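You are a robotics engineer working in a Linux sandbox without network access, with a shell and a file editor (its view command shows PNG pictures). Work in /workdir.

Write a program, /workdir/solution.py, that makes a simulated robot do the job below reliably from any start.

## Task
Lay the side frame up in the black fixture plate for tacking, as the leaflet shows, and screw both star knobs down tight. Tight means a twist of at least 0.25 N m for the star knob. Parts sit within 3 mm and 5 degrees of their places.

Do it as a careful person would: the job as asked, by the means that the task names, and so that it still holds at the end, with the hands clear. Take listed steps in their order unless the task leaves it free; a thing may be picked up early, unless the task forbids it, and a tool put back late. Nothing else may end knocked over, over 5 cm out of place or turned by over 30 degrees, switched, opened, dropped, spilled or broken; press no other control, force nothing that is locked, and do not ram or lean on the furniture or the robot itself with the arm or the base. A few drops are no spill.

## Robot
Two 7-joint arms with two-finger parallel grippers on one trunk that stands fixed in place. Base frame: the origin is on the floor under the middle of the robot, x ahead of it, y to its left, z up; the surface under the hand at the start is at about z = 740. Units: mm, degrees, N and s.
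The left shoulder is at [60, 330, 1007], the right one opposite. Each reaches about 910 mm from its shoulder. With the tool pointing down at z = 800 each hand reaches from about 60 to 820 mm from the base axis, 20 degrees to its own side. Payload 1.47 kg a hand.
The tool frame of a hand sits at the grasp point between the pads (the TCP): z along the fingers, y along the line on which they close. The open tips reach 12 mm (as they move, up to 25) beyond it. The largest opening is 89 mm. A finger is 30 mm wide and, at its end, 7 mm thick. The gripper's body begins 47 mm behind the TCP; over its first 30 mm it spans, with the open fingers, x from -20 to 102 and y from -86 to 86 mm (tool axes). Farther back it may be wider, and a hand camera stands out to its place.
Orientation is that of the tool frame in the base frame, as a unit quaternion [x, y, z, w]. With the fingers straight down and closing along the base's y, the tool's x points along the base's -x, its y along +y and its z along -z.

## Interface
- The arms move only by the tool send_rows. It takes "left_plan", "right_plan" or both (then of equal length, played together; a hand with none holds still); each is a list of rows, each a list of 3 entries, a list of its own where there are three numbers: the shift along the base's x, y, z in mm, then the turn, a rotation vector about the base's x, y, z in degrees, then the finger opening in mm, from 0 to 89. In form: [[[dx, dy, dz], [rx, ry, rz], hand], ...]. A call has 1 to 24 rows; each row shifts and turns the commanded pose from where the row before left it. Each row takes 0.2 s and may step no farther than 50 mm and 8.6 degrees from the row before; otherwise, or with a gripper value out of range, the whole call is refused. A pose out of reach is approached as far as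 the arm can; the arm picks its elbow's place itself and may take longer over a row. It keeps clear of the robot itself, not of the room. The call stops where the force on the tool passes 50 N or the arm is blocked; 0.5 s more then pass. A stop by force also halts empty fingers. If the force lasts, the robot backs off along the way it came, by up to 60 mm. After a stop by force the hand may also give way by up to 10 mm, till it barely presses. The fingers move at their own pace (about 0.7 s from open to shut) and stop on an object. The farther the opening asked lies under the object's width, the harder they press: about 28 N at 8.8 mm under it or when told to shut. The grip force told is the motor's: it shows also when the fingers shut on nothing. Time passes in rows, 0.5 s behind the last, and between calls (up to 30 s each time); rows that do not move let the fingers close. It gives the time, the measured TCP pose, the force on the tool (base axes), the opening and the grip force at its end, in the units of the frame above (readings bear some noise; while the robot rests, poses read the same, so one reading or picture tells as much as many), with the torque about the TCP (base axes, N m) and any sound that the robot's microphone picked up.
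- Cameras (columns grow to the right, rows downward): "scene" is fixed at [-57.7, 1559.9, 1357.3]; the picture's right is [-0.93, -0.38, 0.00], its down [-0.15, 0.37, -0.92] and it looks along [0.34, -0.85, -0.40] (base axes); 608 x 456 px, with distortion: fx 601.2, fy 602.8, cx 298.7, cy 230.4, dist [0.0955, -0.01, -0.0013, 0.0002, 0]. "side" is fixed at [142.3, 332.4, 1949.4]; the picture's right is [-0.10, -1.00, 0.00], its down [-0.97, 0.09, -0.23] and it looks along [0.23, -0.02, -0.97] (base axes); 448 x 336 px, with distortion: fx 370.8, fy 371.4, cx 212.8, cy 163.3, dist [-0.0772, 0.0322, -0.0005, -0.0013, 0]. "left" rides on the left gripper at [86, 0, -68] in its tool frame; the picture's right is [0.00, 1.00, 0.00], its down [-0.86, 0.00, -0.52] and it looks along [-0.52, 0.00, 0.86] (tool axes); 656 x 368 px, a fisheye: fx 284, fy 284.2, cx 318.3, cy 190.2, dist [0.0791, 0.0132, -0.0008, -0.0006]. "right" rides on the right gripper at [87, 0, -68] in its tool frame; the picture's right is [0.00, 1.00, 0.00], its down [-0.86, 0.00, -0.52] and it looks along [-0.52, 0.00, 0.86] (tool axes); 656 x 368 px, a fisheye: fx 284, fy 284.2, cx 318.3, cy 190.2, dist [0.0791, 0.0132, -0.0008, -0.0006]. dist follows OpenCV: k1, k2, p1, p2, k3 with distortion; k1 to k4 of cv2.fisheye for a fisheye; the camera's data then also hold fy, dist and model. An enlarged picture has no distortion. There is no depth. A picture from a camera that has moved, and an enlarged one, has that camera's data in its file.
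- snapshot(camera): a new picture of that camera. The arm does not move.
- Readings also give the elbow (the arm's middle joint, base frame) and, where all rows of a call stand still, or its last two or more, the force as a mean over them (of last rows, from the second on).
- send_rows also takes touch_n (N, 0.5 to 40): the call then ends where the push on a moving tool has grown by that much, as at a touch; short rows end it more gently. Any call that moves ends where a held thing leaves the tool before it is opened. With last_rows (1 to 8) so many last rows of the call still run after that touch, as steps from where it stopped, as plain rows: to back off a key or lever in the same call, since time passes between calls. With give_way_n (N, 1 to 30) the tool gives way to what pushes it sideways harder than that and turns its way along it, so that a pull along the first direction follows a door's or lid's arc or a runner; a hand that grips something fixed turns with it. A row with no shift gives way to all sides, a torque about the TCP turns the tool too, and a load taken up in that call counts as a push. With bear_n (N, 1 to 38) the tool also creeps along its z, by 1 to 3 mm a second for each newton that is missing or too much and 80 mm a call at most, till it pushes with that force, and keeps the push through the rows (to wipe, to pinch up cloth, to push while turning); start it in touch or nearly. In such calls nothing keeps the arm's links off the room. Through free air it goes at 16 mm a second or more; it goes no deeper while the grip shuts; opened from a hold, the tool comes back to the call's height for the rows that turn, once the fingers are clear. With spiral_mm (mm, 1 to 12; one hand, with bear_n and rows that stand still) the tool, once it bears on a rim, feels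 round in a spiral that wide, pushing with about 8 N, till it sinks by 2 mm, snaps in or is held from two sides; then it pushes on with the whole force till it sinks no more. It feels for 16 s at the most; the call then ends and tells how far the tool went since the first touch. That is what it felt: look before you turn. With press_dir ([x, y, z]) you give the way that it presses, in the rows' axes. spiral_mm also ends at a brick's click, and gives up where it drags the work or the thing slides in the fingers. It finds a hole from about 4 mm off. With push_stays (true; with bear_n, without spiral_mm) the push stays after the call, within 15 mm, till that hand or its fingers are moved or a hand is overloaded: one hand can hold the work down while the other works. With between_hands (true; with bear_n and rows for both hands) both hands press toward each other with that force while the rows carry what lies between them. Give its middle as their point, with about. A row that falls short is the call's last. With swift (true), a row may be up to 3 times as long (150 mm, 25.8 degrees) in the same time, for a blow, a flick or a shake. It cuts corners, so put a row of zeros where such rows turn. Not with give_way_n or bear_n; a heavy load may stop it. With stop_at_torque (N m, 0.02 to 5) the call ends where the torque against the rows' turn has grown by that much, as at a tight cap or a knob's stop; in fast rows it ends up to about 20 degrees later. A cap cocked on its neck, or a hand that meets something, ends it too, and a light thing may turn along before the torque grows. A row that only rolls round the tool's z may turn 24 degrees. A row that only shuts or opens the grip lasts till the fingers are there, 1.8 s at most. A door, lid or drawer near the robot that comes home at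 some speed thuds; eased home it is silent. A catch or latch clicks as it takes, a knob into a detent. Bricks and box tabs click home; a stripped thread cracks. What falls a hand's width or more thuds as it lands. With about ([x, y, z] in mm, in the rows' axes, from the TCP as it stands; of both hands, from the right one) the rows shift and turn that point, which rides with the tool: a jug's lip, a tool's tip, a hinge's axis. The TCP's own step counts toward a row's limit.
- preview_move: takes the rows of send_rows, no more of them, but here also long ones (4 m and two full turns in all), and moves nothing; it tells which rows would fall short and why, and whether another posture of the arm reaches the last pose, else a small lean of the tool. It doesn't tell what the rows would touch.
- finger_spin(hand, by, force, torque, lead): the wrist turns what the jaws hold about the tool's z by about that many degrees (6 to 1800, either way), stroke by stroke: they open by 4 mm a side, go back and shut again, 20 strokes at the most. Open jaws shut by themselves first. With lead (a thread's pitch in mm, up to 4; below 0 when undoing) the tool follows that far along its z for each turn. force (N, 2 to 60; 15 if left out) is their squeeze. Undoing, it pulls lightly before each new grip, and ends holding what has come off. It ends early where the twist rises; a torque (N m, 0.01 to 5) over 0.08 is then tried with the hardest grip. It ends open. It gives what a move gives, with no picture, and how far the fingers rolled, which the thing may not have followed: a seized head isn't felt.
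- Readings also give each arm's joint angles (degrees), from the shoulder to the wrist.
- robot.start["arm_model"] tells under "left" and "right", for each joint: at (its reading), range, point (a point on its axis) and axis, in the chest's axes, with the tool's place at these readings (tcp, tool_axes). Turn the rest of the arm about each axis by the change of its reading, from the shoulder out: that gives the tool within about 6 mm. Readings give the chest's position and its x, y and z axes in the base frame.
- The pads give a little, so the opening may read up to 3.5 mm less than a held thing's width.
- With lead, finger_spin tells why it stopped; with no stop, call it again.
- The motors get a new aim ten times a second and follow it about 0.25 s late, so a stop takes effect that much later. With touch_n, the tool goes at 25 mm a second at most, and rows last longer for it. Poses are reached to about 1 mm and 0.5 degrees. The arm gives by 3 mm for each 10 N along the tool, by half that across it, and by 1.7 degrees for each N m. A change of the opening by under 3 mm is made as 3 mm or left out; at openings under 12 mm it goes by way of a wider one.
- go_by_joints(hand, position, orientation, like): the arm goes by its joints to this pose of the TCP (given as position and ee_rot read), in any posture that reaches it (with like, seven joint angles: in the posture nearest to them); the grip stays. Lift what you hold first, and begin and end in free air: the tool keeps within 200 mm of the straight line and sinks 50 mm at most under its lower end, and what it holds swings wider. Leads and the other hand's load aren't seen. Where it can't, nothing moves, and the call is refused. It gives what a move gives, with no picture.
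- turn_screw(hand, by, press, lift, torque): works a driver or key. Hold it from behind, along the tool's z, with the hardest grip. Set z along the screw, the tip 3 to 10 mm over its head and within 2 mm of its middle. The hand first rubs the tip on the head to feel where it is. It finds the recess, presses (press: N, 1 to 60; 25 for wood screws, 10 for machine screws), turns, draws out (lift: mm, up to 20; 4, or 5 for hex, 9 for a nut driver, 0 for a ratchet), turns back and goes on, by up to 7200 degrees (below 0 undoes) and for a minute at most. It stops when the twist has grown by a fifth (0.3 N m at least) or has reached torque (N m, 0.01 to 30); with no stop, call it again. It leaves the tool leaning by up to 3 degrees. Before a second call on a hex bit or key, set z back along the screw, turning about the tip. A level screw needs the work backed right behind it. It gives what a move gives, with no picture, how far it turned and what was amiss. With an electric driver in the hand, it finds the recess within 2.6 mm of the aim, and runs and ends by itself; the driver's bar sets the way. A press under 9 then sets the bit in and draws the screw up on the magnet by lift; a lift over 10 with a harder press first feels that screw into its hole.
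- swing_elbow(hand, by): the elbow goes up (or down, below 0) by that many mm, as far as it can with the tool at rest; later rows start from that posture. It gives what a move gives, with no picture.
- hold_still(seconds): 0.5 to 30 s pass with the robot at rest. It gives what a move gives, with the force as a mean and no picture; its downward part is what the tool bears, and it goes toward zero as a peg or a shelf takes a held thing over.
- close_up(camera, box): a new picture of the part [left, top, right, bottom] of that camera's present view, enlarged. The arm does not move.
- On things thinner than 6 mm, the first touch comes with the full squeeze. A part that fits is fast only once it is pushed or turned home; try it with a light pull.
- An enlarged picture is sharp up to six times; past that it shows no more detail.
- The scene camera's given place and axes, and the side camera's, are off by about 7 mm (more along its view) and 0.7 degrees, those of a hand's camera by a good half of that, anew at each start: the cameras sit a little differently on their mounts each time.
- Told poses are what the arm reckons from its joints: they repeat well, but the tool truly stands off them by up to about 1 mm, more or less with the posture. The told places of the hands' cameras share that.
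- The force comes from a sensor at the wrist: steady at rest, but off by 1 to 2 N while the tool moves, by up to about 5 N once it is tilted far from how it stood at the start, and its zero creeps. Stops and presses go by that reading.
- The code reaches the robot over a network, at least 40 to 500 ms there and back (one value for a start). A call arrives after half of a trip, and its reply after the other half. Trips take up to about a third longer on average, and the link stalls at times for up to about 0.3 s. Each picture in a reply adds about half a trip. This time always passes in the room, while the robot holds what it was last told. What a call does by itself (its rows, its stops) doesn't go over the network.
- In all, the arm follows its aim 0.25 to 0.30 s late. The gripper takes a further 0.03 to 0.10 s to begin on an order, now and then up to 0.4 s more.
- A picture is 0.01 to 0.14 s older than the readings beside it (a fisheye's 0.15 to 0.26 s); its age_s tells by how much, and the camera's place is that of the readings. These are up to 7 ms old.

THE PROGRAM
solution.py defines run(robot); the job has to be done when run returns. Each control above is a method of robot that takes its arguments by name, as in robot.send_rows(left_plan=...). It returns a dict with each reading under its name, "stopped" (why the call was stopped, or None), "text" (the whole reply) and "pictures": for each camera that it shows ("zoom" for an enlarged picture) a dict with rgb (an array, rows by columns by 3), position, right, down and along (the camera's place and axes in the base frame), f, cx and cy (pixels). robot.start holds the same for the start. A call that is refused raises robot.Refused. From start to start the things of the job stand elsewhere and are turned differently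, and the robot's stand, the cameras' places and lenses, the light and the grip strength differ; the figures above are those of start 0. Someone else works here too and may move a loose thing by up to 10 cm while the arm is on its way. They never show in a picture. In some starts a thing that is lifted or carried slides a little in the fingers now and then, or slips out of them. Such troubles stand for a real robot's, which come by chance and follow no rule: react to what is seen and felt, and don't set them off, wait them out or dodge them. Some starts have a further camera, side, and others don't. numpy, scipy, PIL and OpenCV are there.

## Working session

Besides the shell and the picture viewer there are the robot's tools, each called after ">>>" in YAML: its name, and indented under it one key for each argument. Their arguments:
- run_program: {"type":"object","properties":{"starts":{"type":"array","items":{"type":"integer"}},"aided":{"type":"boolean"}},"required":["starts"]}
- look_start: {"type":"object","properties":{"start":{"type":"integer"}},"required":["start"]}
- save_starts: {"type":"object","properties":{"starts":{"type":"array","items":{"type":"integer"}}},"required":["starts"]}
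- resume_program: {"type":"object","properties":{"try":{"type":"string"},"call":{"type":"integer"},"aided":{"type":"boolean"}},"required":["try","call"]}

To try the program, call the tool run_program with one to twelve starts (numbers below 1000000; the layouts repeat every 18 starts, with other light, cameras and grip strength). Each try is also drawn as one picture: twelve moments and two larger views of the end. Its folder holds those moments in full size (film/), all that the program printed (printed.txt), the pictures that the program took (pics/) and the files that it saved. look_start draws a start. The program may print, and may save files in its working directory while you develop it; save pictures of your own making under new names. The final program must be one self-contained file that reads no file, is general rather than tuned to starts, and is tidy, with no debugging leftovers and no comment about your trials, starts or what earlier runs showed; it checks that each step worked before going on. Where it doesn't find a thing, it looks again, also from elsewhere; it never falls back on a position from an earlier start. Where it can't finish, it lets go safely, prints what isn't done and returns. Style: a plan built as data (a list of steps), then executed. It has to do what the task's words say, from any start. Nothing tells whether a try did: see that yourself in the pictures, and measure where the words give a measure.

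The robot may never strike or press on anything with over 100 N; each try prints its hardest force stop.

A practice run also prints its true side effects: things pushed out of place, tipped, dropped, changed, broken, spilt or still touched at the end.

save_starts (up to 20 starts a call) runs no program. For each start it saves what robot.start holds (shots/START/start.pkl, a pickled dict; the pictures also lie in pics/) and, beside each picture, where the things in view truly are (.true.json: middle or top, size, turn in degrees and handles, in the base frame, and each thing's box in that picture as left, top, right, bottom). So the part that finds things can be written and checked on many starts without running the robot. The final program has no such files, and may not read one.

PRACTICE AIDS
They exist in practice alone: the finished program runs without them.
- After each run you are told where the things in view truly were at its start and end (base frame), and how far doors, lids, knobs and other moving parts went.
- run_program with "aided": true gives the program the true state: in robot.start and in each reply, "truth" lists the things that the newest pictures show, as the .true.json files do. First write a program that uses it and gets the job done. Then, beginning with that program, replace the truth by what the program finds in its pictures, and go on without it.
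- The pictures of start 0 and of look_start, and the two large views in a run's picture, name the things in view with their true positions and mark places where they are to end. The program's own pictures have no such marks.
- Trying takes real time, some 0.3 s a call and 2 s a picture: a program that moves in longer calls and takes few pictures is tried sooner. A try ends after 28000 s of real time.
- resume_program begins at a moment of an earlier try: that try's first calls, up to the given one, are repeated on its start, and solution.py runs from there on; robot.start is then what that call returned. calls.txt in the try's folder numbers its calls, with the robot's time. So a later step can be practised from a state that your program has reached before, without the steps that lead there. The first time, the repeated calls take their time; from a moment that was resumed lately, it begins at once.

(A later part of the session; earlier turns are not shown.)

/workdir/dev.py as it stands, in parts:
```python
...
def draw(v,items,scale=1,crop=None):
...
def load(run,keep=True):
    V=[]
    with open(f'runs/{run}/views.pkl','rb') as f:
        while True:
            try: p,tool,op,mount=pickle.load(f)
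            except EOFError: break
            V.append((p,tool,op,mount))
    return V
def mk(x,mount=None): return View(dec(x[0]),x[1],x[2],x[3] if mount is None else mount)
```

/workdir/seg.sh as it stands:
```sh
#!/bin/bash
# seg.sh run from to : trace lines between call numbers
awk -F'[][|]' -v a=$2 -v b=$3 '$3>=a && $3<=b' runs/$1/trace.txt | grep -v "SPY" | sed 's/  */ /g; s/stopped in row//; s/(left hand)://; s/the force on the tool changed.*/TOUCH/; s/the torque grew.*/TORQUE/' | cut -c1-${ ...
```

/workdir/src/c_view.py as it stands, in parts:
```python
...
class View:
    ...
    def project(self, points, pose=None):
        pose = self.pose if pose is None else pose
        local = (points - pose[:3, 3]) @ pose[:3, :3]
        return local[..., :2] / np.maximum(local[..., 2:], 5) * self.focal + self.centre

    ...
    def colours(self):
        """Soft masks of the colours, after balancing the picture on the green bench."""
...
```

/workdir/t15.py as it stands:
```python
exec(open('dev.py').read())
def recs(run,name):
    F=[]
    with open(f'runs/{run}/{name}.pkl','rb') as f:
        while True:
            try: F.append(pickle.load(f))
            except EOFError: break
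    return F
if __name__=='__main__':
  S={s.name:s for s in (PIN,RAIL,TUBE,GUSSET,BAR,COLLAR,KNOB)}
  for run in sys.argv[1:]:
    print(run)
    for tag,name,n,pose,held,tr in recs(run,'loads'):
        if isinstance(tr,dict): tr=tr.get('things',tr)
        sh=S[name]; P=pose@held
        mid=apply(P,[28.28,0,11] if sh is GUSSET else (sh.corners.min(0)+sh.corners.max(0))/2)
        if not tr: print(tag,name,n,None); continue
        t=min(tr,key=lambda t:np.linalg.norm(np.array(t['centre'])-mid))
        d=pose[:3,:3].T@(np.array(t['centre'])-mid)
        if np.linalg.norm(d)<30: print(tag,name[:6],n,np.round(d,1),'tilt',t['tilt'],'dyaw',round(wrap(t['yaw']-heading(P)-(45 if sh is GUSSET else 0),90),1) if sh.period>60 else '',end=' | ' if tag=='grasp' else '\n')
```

```bash
cd /workdir && echo 4; ./seg.sh 016_start4 76 78; ./seg.sh 016_start4 92 97; grep "CHOOSE\|RECOVER" runs/016_start4/trace.txt | tail -14 | sed 's/  */ /g'| cut -c1-130; echo 6;  ./seg.sh 016_start6 197 203;  ./seg.sh 016_start6 362 367; echo 5; grep -B4 "RECOVER the pin slipped" runs/016_start5/trace.txt | sed 's/  */ /g' | cut -c1-200; echo 2; ./seg.sh 016_start2 388 390 220;  ./seg.sh 016_start2 440 442;  ./seg.sh 016_start2 572 574; python3 t15.py 016_start{1,2,4,5,6,7} | awk -F'|' '{n=split($NF,a,"[][]"); split(a[2],b," "); if (NF<2 || b[3]>1.2 || b[3]<-1.2 || $NF!~/tilt [01] /) print}' | cut -c1-150
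```

```text
4
[144|76] VIEW 21
[144|76] FIT refit PIN view 21 d [-3.02 0.19 0. 0. 0. 0. ] sup [0.78 1. ]
[144|76] CHOOSE left direct 5.1 pick [728.7 72.3 805.9 165. 15. ] 21 put [682.2 111.2 812.9 165. 15. ] 21
[146|77] . l [728.5 71.8 867.9 165.2 15. ] J [19 44 4 74 -6 47 10] F [0.3 0.4 0.1] M -0.02 gap 88.7 
[146|78] VIEW 22
[146|78] FIT refit PIN view 22 d [ 0.54 -0.02 0. 0. 0. 0. ] sup [0.42 1. ]
[146|78] RECOVER the pin is no longer where it was
[164|92] VIEW 27
[167|93] . l [682.8 110.8 813.3 164.7 15.2] J [16 37 4 96 -6 32 9] F [0.1 0.6 4.8] M -0.02 gap 10.1 
[167|93] LOWER pin True off [-1. 0.25 0.11 0.04 0.2 -0.27] F [0.1 0.6 4.8]
[169|94] . l [682.7 110.8 813.2 164.7 15.2] J [16 37 4 96 -6 32 9] F [0.3 0.4 0.4] M -0.02 gap 20.7 
[171|95] . l [681.8 111.1 870.6 164.7 15.2] J [16 32 5 94 -6 39 8] F [0.3 0.3 0.2] M -0.02 gap 20.7 
[171|95] DRIVE the left hand did not get through: out of reach goal [682.7 110.8 875.2 164.7 15.2] n 5 [19.65 31.65 0. 93.81 -1.72 39.39 5.53]
[171|95] RECOVER the left hand did not get through: out of reach
[172|96] . l [681.9 111. 875.5 164.7 15.2] J [16 32 5 94 -6 40 8] F [0.2 0.3 0.3] M -0.02 gap 20.7 
[174|97] . l [ 686. 349.6 1037.1 -178. 30.9] J [ 0 8 -2 108 0 33 0] F [0.3 0.5 0.3] M -0.03 gap 20.7 
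[151|82] CHOOSE left direct 5.1 pick [728.6 72. 805.9 165. 15. ] 21 put [682.2 111.2 812.9 165. 15. ] 21
[171|95] RECOVER the left hand did not get through: out of reach
[249|143] CHOOSE right FERRY 0.0 pick [ 610.5 -213.2 802.8 -165. 0. ] 21 put [ 420. -150. 802.8 -150. 0. ] 21
[348|204] CHOOSE right FERRY 0.0 pick [ 610.6 -213.9 802.8 -165. 0. ] 21 put [ 420. -150. 802.8 -150. 0. ] 21
[376|219] CHOOSE right FERRY 0.0 pick [ 420. -150. 802.8 -150. 0. ] 21 put [ 580. -50. 802.8 -150. 0. ] 21
[490|287] CHOOSE right FERRY 0.0 pick [ 421.2 -150.7 802.8 -150. 0. ] 21 put [ 580. -50. 802.8 -150. 0. ] 21
[526|307] CHOOSE right FERRY 0.0 pick [ 580. -50. 802.8 -150. 0. ] 21 put [ 400. -150. 802.8 -150. 0. ] 21
[627|365] CHOOSE right FERRY 3.0 pick [ 581.1 -51.8 811.8 -150. 0. ] 21 put [ 440. -130. 811.8 -150. 0. ] 21
[661|383] CHOOSE right FERRY 0.0 pick [ 440. -130. 802.8 -150. 0. ] 21 put [ 480. -110. 802.8 -150. 0. ] 21
[766|443] CHOOSE right FERRY 0.0 pick [ 440.7 -130.6 802.8 -150. 0. ] 21 put [ 480. -110. 802.8 -150. 0. ] 21
[799|460] CHOOSE right FERRY 0.0 pick [ 480. -110. 802.8 -150. 0. ] 21 put [ 440. -130. 802.8 -150. 0. ] 21
[901|520] CHOOSE right FERRY 0.0 pick [ 481.6 -110.2 802.8 -150. 0. ] 21 put [ 440. -130. 802.8 -150. 0. ] 21
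[930|535] CHOOSE right FERRY 0.0 pick [ 440. -130. 802.8 -150. 0. ] 21 put [ 480. -110. 802.8 -150. 0. ] 21
[1031|597] CHOOSE right FERRY 0.0 pick [ 441.3 -130.2 802.8 -150. 0. ] 21 put [ 480. -110. 802.8 -150. 0. ] 21
6
[393|197] . l [ 290.6 -204.1 911.4 141.4 31.2] J [ 68 11 1 122 -40 24 63] F [ 0. -0.1 0.3] M 0.03 gap 88.3 
[393|198] VIEW 46
[393|198] FIT refit TUBE view 46 d [-1.78 0.97 0. 0. 0. 0.12] sup [1. 1.]
[393|198] CHOOSE left direct 0.5 pick [ 320.9 -226.3 784. 141.2 0. ] 51 put [455.5 390.7 817. 180. 0. ] 51
[395|199] . l [ 321.3 -226.4 838.9 141.2 0.2] J [56 36 11 89 -8 56 31] F [-0.2 -0.3 -0.1] M 0.02 gap 88.3 
[395|200] VIEW 47
[395|200] FIT refit TUBE view 47 d [-0.23 0.11 0. 0. 0. -0.03] sup [0.94 1. ]
[397|201] . l [ 320.2 -225.5 838.8 141.2 0.1] J [56 36 11 89 -8 56 31] F [-0.2 -0.2 -0.3] M 0.02 gap 88.3 
[399|202] . l [ 320.1 -225.7 838.9 141.2 0.2] J [56 36 12 89 -8 56 31] F [-0.3 -0.4 -0.1] M 0.02 gap 50.4 
[402|203] . l [ 320.1 -227.6 803. 141.1 0.3] J [56 39 11 90 -9 52 31] F [-0.6 0.9 4. ] M 0.01 gap 50.4  13  TOUCH
[402|203] RECOVER the fingers met something on their way to the cross tube
[682|362] . r [ 244.8 204.2 875.3 -155.7 30.8] J [ 53 17 25 119 -55 38 94] F [0.4 0. 0.2] M 0.01 gap 88.3 
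[683|363] . r [ 245.2 204.3 875.1 -155.6 30.7] J [ 77 15 -1 120 -46 33 89] F [ 0.1 0. -0.2] M 0.0 gap 88.3 
[684|364] . r [ 245. 204.4 875.3 -155.6 30.8] J [ 77 15 -1 120 -46 33 89] F [ 0.2 -0.2 -0.3] M 0.01 gap 88.3 
[684|365] VIEW 81
[684|365] FIT refit GUSSET view 81 d [-2.15 -0.83 0. 0. 0. 0.15] sup [0.77 1. ]
[684|365] CHOOSE right direct 13.9 pick [ 279.6 249.6 770.1 -175.5 0. ] 15 put [398.5 131.5 843.1 135. 0. ] 15
[686|366] . r [ 247.8 208.6 871.4 -157.4 28. ] J [ 76 17 0 118 -41 35 86] F [ 0.2 -0.6 -0.3] M 0.03 gap 88.3 
[686|366] DRIVE the right hand did not get through: out of reach goal [ 279.6 249.6 825.1 -175.5 0. ] n 5 [69.25 37.47 0. 88.04 -0. 54.5 64.76]
[686|366] RECOVER the right hand did not get through: out of reach
[686|366] STEP gusset at (-80, -140) on the plate
[686|366] CHOOSE right direct 13.9 pick [ 279.6 249.6 770.1 -175.5 0. ] 15 put [398.5 131.5 843.1 135. 0. ] 15
[688|367] . r [ 246.7 201.4 874.6 -155.6 31. ] J [ 77 15 -1 121 -47 33 90] F [ 0.3 -0.2 -0.2] M 0.01 gap 88.3 
5
[119|63] VIEW 18
[119|63] SPY grasp pin 18 [ 403.68 -254.18 782. ]
[121|64] . l [ 404. -253.5 899.9 119.6 0. ] J [ 69 48 -17 58 13 75 -7] F [-0.2 -0.6 -0.2] M 0.0 gap 0.0 stopped in row 5 (left hand): the held thing left the tool; the commanded pose is now the 
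[121|64] DRIVE the pin slipped out of the fingers goal [ 633.8 291.2 849.9 -180. 0. ] n 22 [ 3.86 27.12 0. 100.38 -0. 52.49 3.86]
[121|64] RECOVER the pin slipped out of the fingers
--
[239|145] VIEW 37
[239|145] SPY grasp pin 37 [382.52 56.03 782. ]
[241|146] . l [474.8 10.7 848.9 135.1 0.4] J [ 17 20 22 114 -10 49 -1] F [-0.3 -0.5 -0.2] M 0.0 gap 0.0 stopped in row 7 (left hand): the held thing left the tool; the commanded pose is now the 
[241|146] DRIVE the pin slipped out of the fingers goal [474.3 11.2 848.7 135. 0. ] n 6 [ 37.57 18.23 0. 114.09 -0. 47.68 -7.42]
[241|146] RECOVER the pin slipped out of the fingers
2
[717|388] . l [421.6 -91.9 767.8 97.4 0.2] J [ 54 32 -5 108 4 40 -36] F [-0.1 -0.1 0.1] M -0.01 gap 21.9 
[717|389] VIEW 83
[719|390] . l [421.1 -91.1 880.2 97.4 0.2] J [ 54 21 -5 104 2 55 -35] F [-0.3 0.1 0.1] M 0.0 gap 9.2  5  the held thing left the tool; the commanded pose is now the 
[719|390] DRIVE the clamp bar slipped out of the fingers goal [454. 312.1 898.8 180. 0. ] n 17 [ 2.6 -9.15 0. 138.85 0. 50.3 2.61]
[719|390] RECOVER the clamp bar slipped out of the fingers
[811|440] VIEW 95
[811|440] FIT refit COLLAR view 95 d [-1.2 0.48 0. 0. 0. 0. ] sup [0.94 1. ]
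[811|440] CHOOSE left direct 1.6 pick [212.5 -61.7 767.4 105. 0. ] 36 put [453.8 312.1 854.4 165. 0. ] 36
[816|441] . l [212.2 -61.3 822.6 105.1 0.2] J [ 48 5 21 138 -3 37 -4] F [-0.1 -0.3 0.2] M 0.01 gap 88.7 
[816|442] VIEW 96
[816|442] FIT refit COLLAR view 96 d [ 0.21 -1.41 0. 0. 0. 0. ] sup [0.42 1. ]
[816|442] RECOVER the collar is no longer where it was
[1074|572] VIEW 115
[1074|572] FIT check KNOB view 115 d [-0.03 0.71 0. 0. 0. -8.69] sup [0.5 0.6]
[1074|572] STEP star knob at (0, -62) on the plate
[1074|572] CHOOSE left FERRY 15.2 pick [266.2 352.6 775.8 69.7 20. ] 49.3 put [380. 493.1 775.8 90. 20. ] 49.3
[1078|573] . l [278.7 385.5 873.3 70. 30.9] J [ -27 -21 -6 154 18 72 -151] F [ 0. -0.4 0.2] M -0.02 gap 88.4 
[1078|574] VIEW 116
[1078|574] FIT refit KNOB view 116 d [-1.07 -0.01 0. 0. 0. 2.23] sup [0.81 0.6 ]
[1078|574] CHOOSE left FERRY 15.1 pick [265.5 347.4 775.8 -64.1 20. ] 49.3 put [302.7 528.4 775.8 -30. 20. ] 49.3
[1078|574] RECOVER the left hand has no free way
[1078|574] STEP star knob at (0, -62) on the plate
[1078|574] CHOOSE left FERRY 15.1 pick [265.5 347.4 775.8 -64.1 20. ] 49.3 put [302.7 528.4 775.8 -30. 20. ] 49.3
[1078|574] RECOVER the left hand has no free way
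[1078|574] STEP star knob at (0, -62) on the plate
[1078|574] CHOOSE left FERRY 15.1 pick [265.5 347.4 775.8 -64.1 20. ] 49.3 put [302.7 528.4 775.8 -30. 20. ] 49.3
[1078|574] RECOVER the left hand has no free way
[1078|574] STEP star knob at (0, -62) on the plate
[1078|574] CHOOSE left FERRY 15.1 pick [265.5 347.4 775.8 -64.1 20. ] 49.3 put [302.7 528.4 775.8 -30. 20. ] 49.3
[1078|574] RECOVER the left hand has no free way
[1078|574] STEP star knob at (0, -62) on the plate
[1078|574] CHOOSE left FERRY 15.1 pick [265.5 347.4 775.8 -64.1 20. ] 49.3 put [302.7 528.4 775.8 -30. 20. ] 49.3
[1078|574] RECOVER the left hand has no free way
[1078|574] STEP star knob at (0, -62) on the plate
[1078|574] CHOOSE left FERRY 15.1 pick [265.5 347.4 775.8 -64.1 20. ] 49.3 put [302.7 528.4 775.8 -30. 20. ] 49.3
[1078|574] RECOVER the left hand has no free way
[1078|574] STEP star knob at (0, -62) on the plate
[1078|574] CHOOSE left FERRY 15.1 pick [265.5 347.4 775.8 -64.1 20. ] 49.3 put [302.7 528.4 775.8 -30. 20. ] 49.3
[1078|574] RECOVER the left hand has no free way
[1078|574] STEP star knob at (0, -62) on the plate
[1078|574] CHOOSE left FERRY 15.1 pick [265.5 347.4 775.8 -64.1 20. ] 49.3 put [302.7 528.4 775.8 -30. 20. ] 49.3
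016_start1
grasp rail 43 [0. 0. 0.] tilt 0 dyaw -0.3 | over rail 44 [-0.1 -0.4  2.9] tilt 0 dyaw -0.5
grasp clamp  83 [ 0.5  0.2 -0. ] tilt 0 dyaw 0.7 | over clamp  84 [-0.   0.1  2.9] tilt 0 dyaw -0.2
grasp clamp  88 [ 0.1 -0.4  0. ] tilt 0 dyaw 0.2 | over clamp  89 [ 0.5 -0.   2.1] tilt 0 dyaw 0.1
016_start2
grasp cross  58 [-1.1  0.  -0. ] tilt 0 dyaw -0.1 | over cross  59 [-1.3 -0.1  1.3] tilt 0 dyaw 0.2
grasp clamp  92 [-0.1 -0.4 -0. ] tilt 0 dyaw -0.2 | over clamp  93 [ 0.5 -0.2  2.2] tilt 0 dyaw 0.1
016_start4
016_start5
grasp pin 37 [ 0.4 -0.3  0. ] tilt 0 dyaw  | 016_start6
grasp gusset 84 [-0.4  0.  -0. ] tilt 0 dyaw -0.1 | over gusset 85 [1.1 0.1 6.3] tilt 1 dyaw -0.3
016_start7
```

```bash
cd /workdir && sed -n '93,96p' runs/016_start4/calls.txt | cut -c1-400;  sed -n '364,367p' runs/016_start6/calls.txt | cut -c1-400; cat > t17.py <<'E'
__name__='x'
exec(open('/workdir/t15.py').read())
def show(items,scale=2,crop=400,path='tmp/a.png',cols=4):
    ims=[];cache={}
    for run,n in items:
        if run not in cache: cache[run]=load(run),{f[2]:f for f in recs(run,'fits')}
        V,F=cache[run]; who,name,_,p0,p1,sp,ab=F[n]
        ims.append(draw(mk(V[n]),[(globals()[name],p1)],scale,crop))
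    while len(ims)%cols: ims.append(0*ims[0])
    cv2.imwrite(path,np.vstack([np.hstack(ims[i:i+cols]) for i in range(0,len(ims),cols)]))
E
python3 - <<'E'
exec(open('/workdir/t17.py').read())
show([('016_start2',95),('016_start2',96),('016_start4',21),('016_start4',22),('016_start2',115),('016_start2',116)],4,380,cols=6)
V=load('016_start5'); ims=[]
for n in (38,39,40):
    v=mk(V[n]); c=v.project(np.array([410,7,749.])); ims.append(cv2.resize(cv2.getRectSubPix(v.rgb.astype(np.uint8)[:,:,::-1].copy(),(190,190),tuple(map(float,c))),None,fx=2,fy=2,interpolation=cv2.INTER_CUBIC))
    ims.append(cv2.cvtColor(cv2.resize(cv2.getRectSubPix((255*v.colours['metal']).astype(np.uint8),(190,190),tuple(map(float,c))),None,fx=2,fy=2),cv2.COLOR_GRAY2BGR))
cv2.imwrite('tmp/a.png',np.vstack([cv2.imread('tmp/a.png'),np.hstack(ims)]))
E
cat runs/016_start*/trace.txt runs/013_start*/trace.txt | grep "FIT refit\|FIT check" | sed 's/.*FIT //; s/view.*sup \[//' | awk '{k=$1" "$2; v=$3+0; n[k]++; s[k]+=v; if(!(k in m)||v<m[k])m[k]=v} END{for(k in n) print k,n[k],m[k],s[k]/n[k]}' | sort
```

```text
93 170.8 s send_rows
94 171.9 s send_rows
95 174.4 s send_rows
96 175.9 s send_rows
364 686.0 s send_rows
365 687.6 s send_rows
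366 688.0 s close_up
367 690.7 s send_rows
check BAR 13 0.59 0.703077
check COLLAR 10 0.46 0.762
check GUSSET 24 0.55 0.71125
check KNOB 7 0.5 0.57
check PIN 32 0.58 0.665
check RAIL 12 0.64 0.7825
check TUBE 18 0.64 0.834444
refit BAR 32 0.8 0.904063
refit COLLAR 32 0.42 0.831562
refit GUSSET 49 0.64 0.77449
refit KNOB 17 0.56 0.741765
refit PIN 88 0.42 0.726932
refit RAIL 24 0.75 0.867917
refit TUBE 39 0.22 0.909487
```

View /workdir/tmp/a.png

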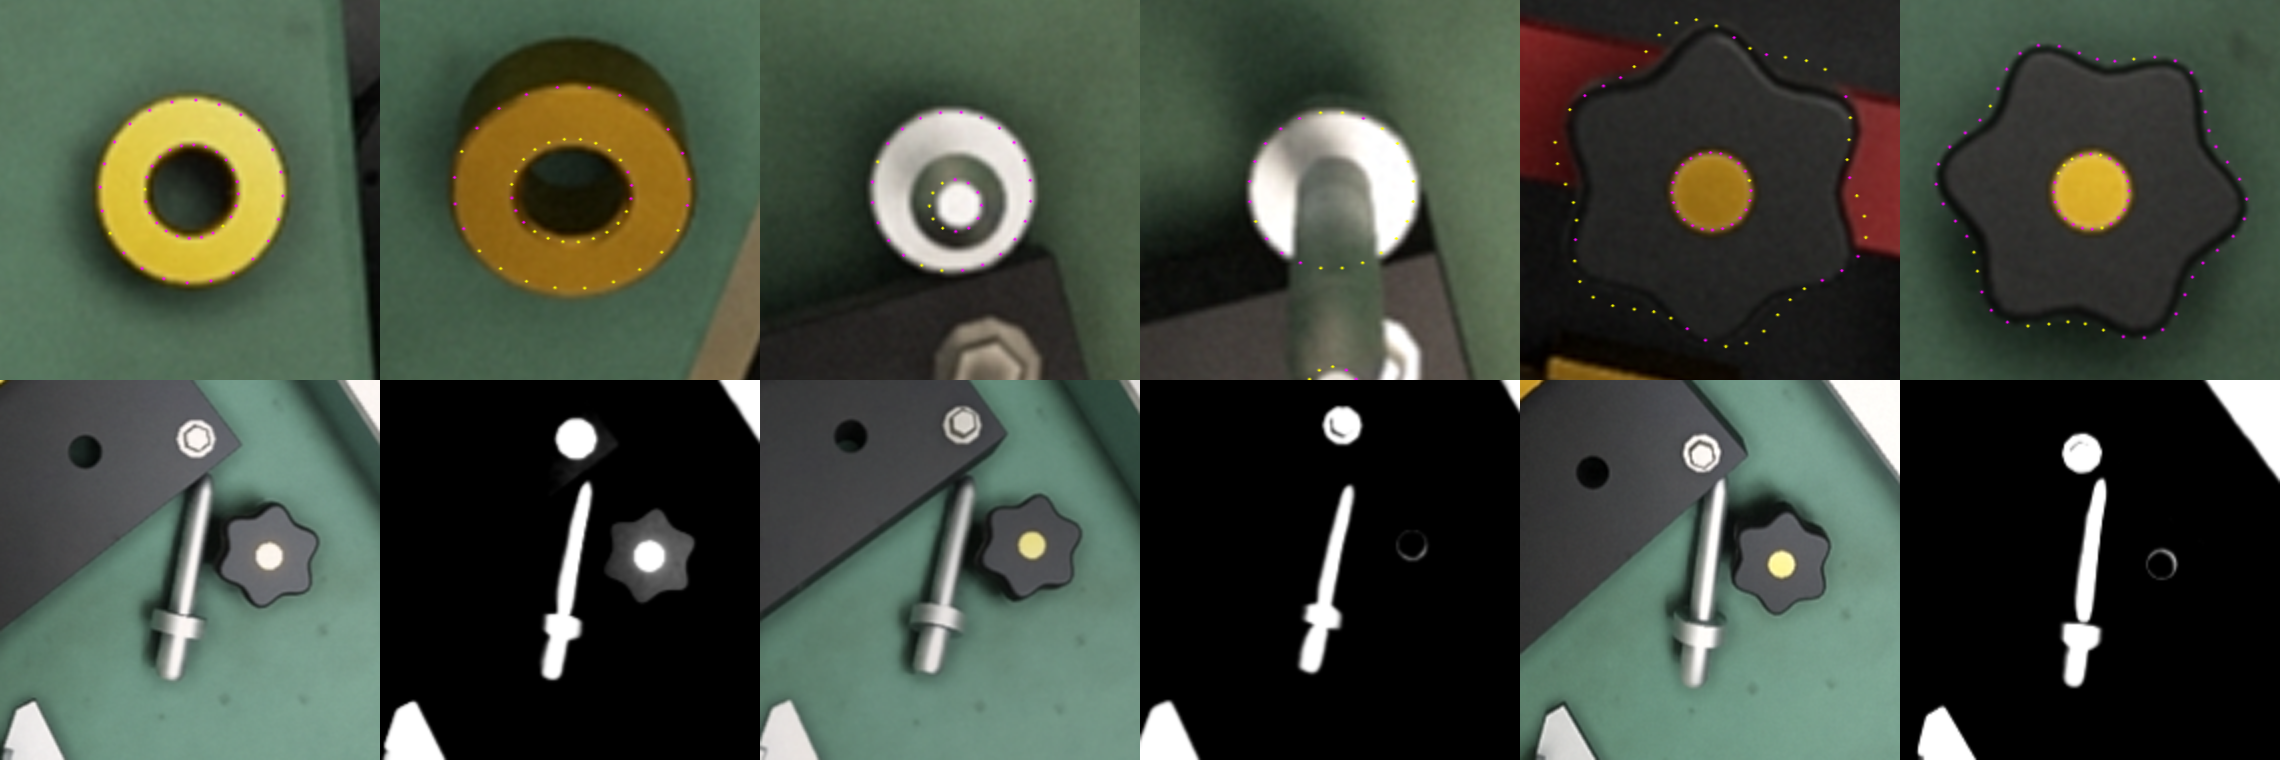

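```bash
cd /workdir && for r in 016_start6 016_start2; do awk '/LOWER star knob/{p=1} p{print} /SCREW/{p=0}' runs/$r/trace.txt | grep -v "gap 5" | sed 's/  */ /g; s/stopped in row//; s/(left hand)://; s/the torque grew.*/TORQUE/; s/J \[[^]]*\]//' | cut -c1-100 | awk 'NR%2==1 || /TORQUE|SCREW|LOWER/'; done; grep -h "LOWER" runs/016*/trace.txt | grep -c False; grep -h "measure_load" runs/016*/trace.txt | cut -c1-120
```

```text
[927|499] LOWER star knob True off [ 1.07 -0.4 1.5 -0.06 0.1 -0.48] F [-0.3 -3. 0.5]
[939|505] . l [455.7 311.3 880.5 -59.7 0.1]  F [-1.9 -1.9 0.6] M 0.02 gap 37.7 
[950|511] . l [455.8 310.9 880.8 -59.7 0.3]  F [-0.4 -2.9 0.5] M -0.02 gap 37.7 
[960|515] . l [455.8 310.9 878.6 -59.5 0.2]  F [-0.7 -0.9 0.6] M 0.04 gap 37.7 
[972|522] . l [455.7 311.2 877.9 -59.2 0.3]  F [ 0.3 -0.2 0.3] M 0.02 gap 37.7 
[985|529] . l [455.9 311.2 876.1 -59.5 0.3]  F [-1.6 -1.7 0.5] M 0.02 gap 37.7 
[997|536] . l [455.7 311.4 876.3 -58.9 0. ]  F [-1.1 -1. 0.6] M 0.0 gap 37.7 
[1006|540] . l [455.6 311.4 875.7 -58.9 0.4]  F [-1.7 -1.4 0.8] M 0.0 gap 37.7 
[1019|547] . l [455.7 311.2 872.9 -58.9 0.3]  F [0.1 0.3 0.5] M 0.01 gap 37.7 
[1025|548] . l [455. 313.2 871.9 91.3 0.1]  F [1. 0.1 0.5] M -0.37 gap 37.7  22  TORQUE
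[1026|549] . l [455. 313.2 871.8 91. 0.3]  F [ 2. -0.2 0. ] M -0.3 gap 37.7  3  TORQUE
[1026|549] SCREW 2129.814656388843
[1070|574] LOWER star knob True off [ 0.19 -0.05 -0.1 0.38 0.05 0.15] F [-0.1 -0.4 0.9]
[1073|576] CHOOSE left direct 1.1 pick [ 280. 550. 772.1 -150. 0. ] 49.3 put [455.4 188.7 881.1 -60.
[1082|581] VIEW 119
[1082|581] CHOOSE left direct 1.1 pick [ 279.8 551.4 772.1 -147.3 0. ] 49.3 put [455.4 188.7 881.1 -
[1086|583] VIEW 120
[1087|584] . l [ 280. 550.9 826.9 -145.1 0.1]  F [ 0.1 -0.4 0.6] M 0.02 gap 88.8 
[1092|586] . l [ 279.5 550.6 772.1 -144.6 0. ]  F [ 0.2 -0.4 0.8] M 0.01 gap 48.7 
[1094|588] VIEW 121
[1099|589] . l [455.2 188.8 903.3 -60. 0.4]  F [ 0. -0.3 -0.2] M 0.01 gap 38.4 
[1101|591] . l [455.3 188.3 885.2 -60. 0.3]  F [ 0.2 -0.7 0.2] M 0.01 gap 38.4 
[1101|592] SPY over star knob 122 [455.22 188.55 864.8 ]
[1104|593] LOWER star knob True off [ 0.16 -0.3 -1.3 0.14 0.21 0.04] F [-0.4 -1.1 0.4]
[1114|598] . l [455.4 188. 879.5 -60.1 0.4]  F [-1.1 -2. 1.2] M 0.01 gap 37.7 
[1124|602] . l [455. 188.2 877.5 -59.9 0.1]  F [-0.4 -0.7 0.5] M 0.02 gap 37.9 
[1136|609] . l [455.4 187.9 877.5 -60.1 0.1]  F [ 0.3 -0.2 0.6] M 0.03 gap 37.9 
[1145|613] . l [455.3 187.9 876.7 -59.9 0.2]  F [ 0.6 -0.5 0.9] M 0.03 gap 37.7 
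[1155|618] . l [455.5 188.1 875.6 -59.8 0.4]  F [0.5 0.4 0.6] M 0.05 gap 37.7 
[1165|622] . l [455.4 187.8 873.9 -59.7 0.1]  F [-0.3 0.2 0.7] M 0.04 gap 37.7 
[1174|626] . l [455.1 188.4 873. -59.9 0.3]  F [-1.8 1.8 1.1] M 0.02 gap 37.7 
[1186|633] . l [454.9 188.5 871.8 -59.9 0.1]  F [-1.2 -0.7 0.5] M 0.01 gap 37.7 
[1192|634] . l [455.3 188. 870.9 89. 0.3]  F [-2.8 1.6 2.9] M -0.36 gap 37.7  22  TORQUE
[1193|635] . l [455.3 188.1 870.9 88.5 0.3]  F [ 3.4 -1.9 0.4] M -0.16 gap 37.7  3  TORQUE
[1193|635] SCREW 2133.3913221914145
[982|529] LOWER star knob True off [-0.06 0.53 -0.4 -0.1 -0.06 -0. ] F [ 0.6 -0.5 0.9]
[991|533] . l [454.8 312. 879.7 -60.1 0.3]  F [0.3 0. 0.7] M 0.0 gap 37.6 
[1003|540] . l [454.9 311.5 879.1 -60. 0.1]  F [2. 1. 0.4] M 0.02 gap 37.6 
[1012|544] . l [454.8 311.9 877.2 -60.1 0.3]  F [0.4 0. 0.4] M 0.0 gap 38.1 
[1023|548] . l [454.6 311.7 877. -60.1 0.3]  F [1.9 0.9 0.2] M 0.02 gap 38.1 
[1032|552] . l [454.7 311.8 875.7 -60.1 0.3]  F [1.6 0.5 0.5] M 0.02 gap 37.6 
[1041|556] . l [454.7 312. 874.7 -60.1 0.3]  F [1.1 0.2 0.3] M 0.01 gap 38.1 
[1050|560] . l [454.9 312.1 873.3 -59.8 0.2]  F [1.5 0.2 0.4] M 0.03 gap 38.1 
[1061|565] . l [454.6 312.4 874.1 -60.1 0.2]  F [1.4 0.3 0.6] M 0.01 gap 38.1 
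[1067|566] . l [454.8 311.2 873.1 102.2 0.1]  F [1.3 0.4 1.9] M -0.27 gap 37.6  21  TORQUE
[1068|567] . l [454.8 311.2 873.1 101.5 0.1]  F [2.8 0.2 0.3] M -0.27 gap 37.6  3  TORQUE
[1068|567] SCREW 2119.146701251138
0
[763|428] FIT measure_load COLLAR view 95 d [ 0.  0. -1. -0.  0. -0.] sup [0.71 0.88]
[440|227] FIT measure_load TUBE view 54 d [ 0.    0.    1.42 -0.    0.   -0.  ] sup [0.61 0.78]
[711|383] FIT measure_load GUSSET view 86 d [ 0.  -0.  -6.2 -0.  -0.  -0. ] sup [0.4  0.72]
[756|408] FIT measure_load BAR view 92 d [ 0.    0.    0.14  0.   -0.    0.  ] sup [0.68 0.87]
[451|254] FIT measure_load TUBE view 60 d [-0.    0.   -0.29  0.    0.   -0.  ] sup [0.43 0.81]
```

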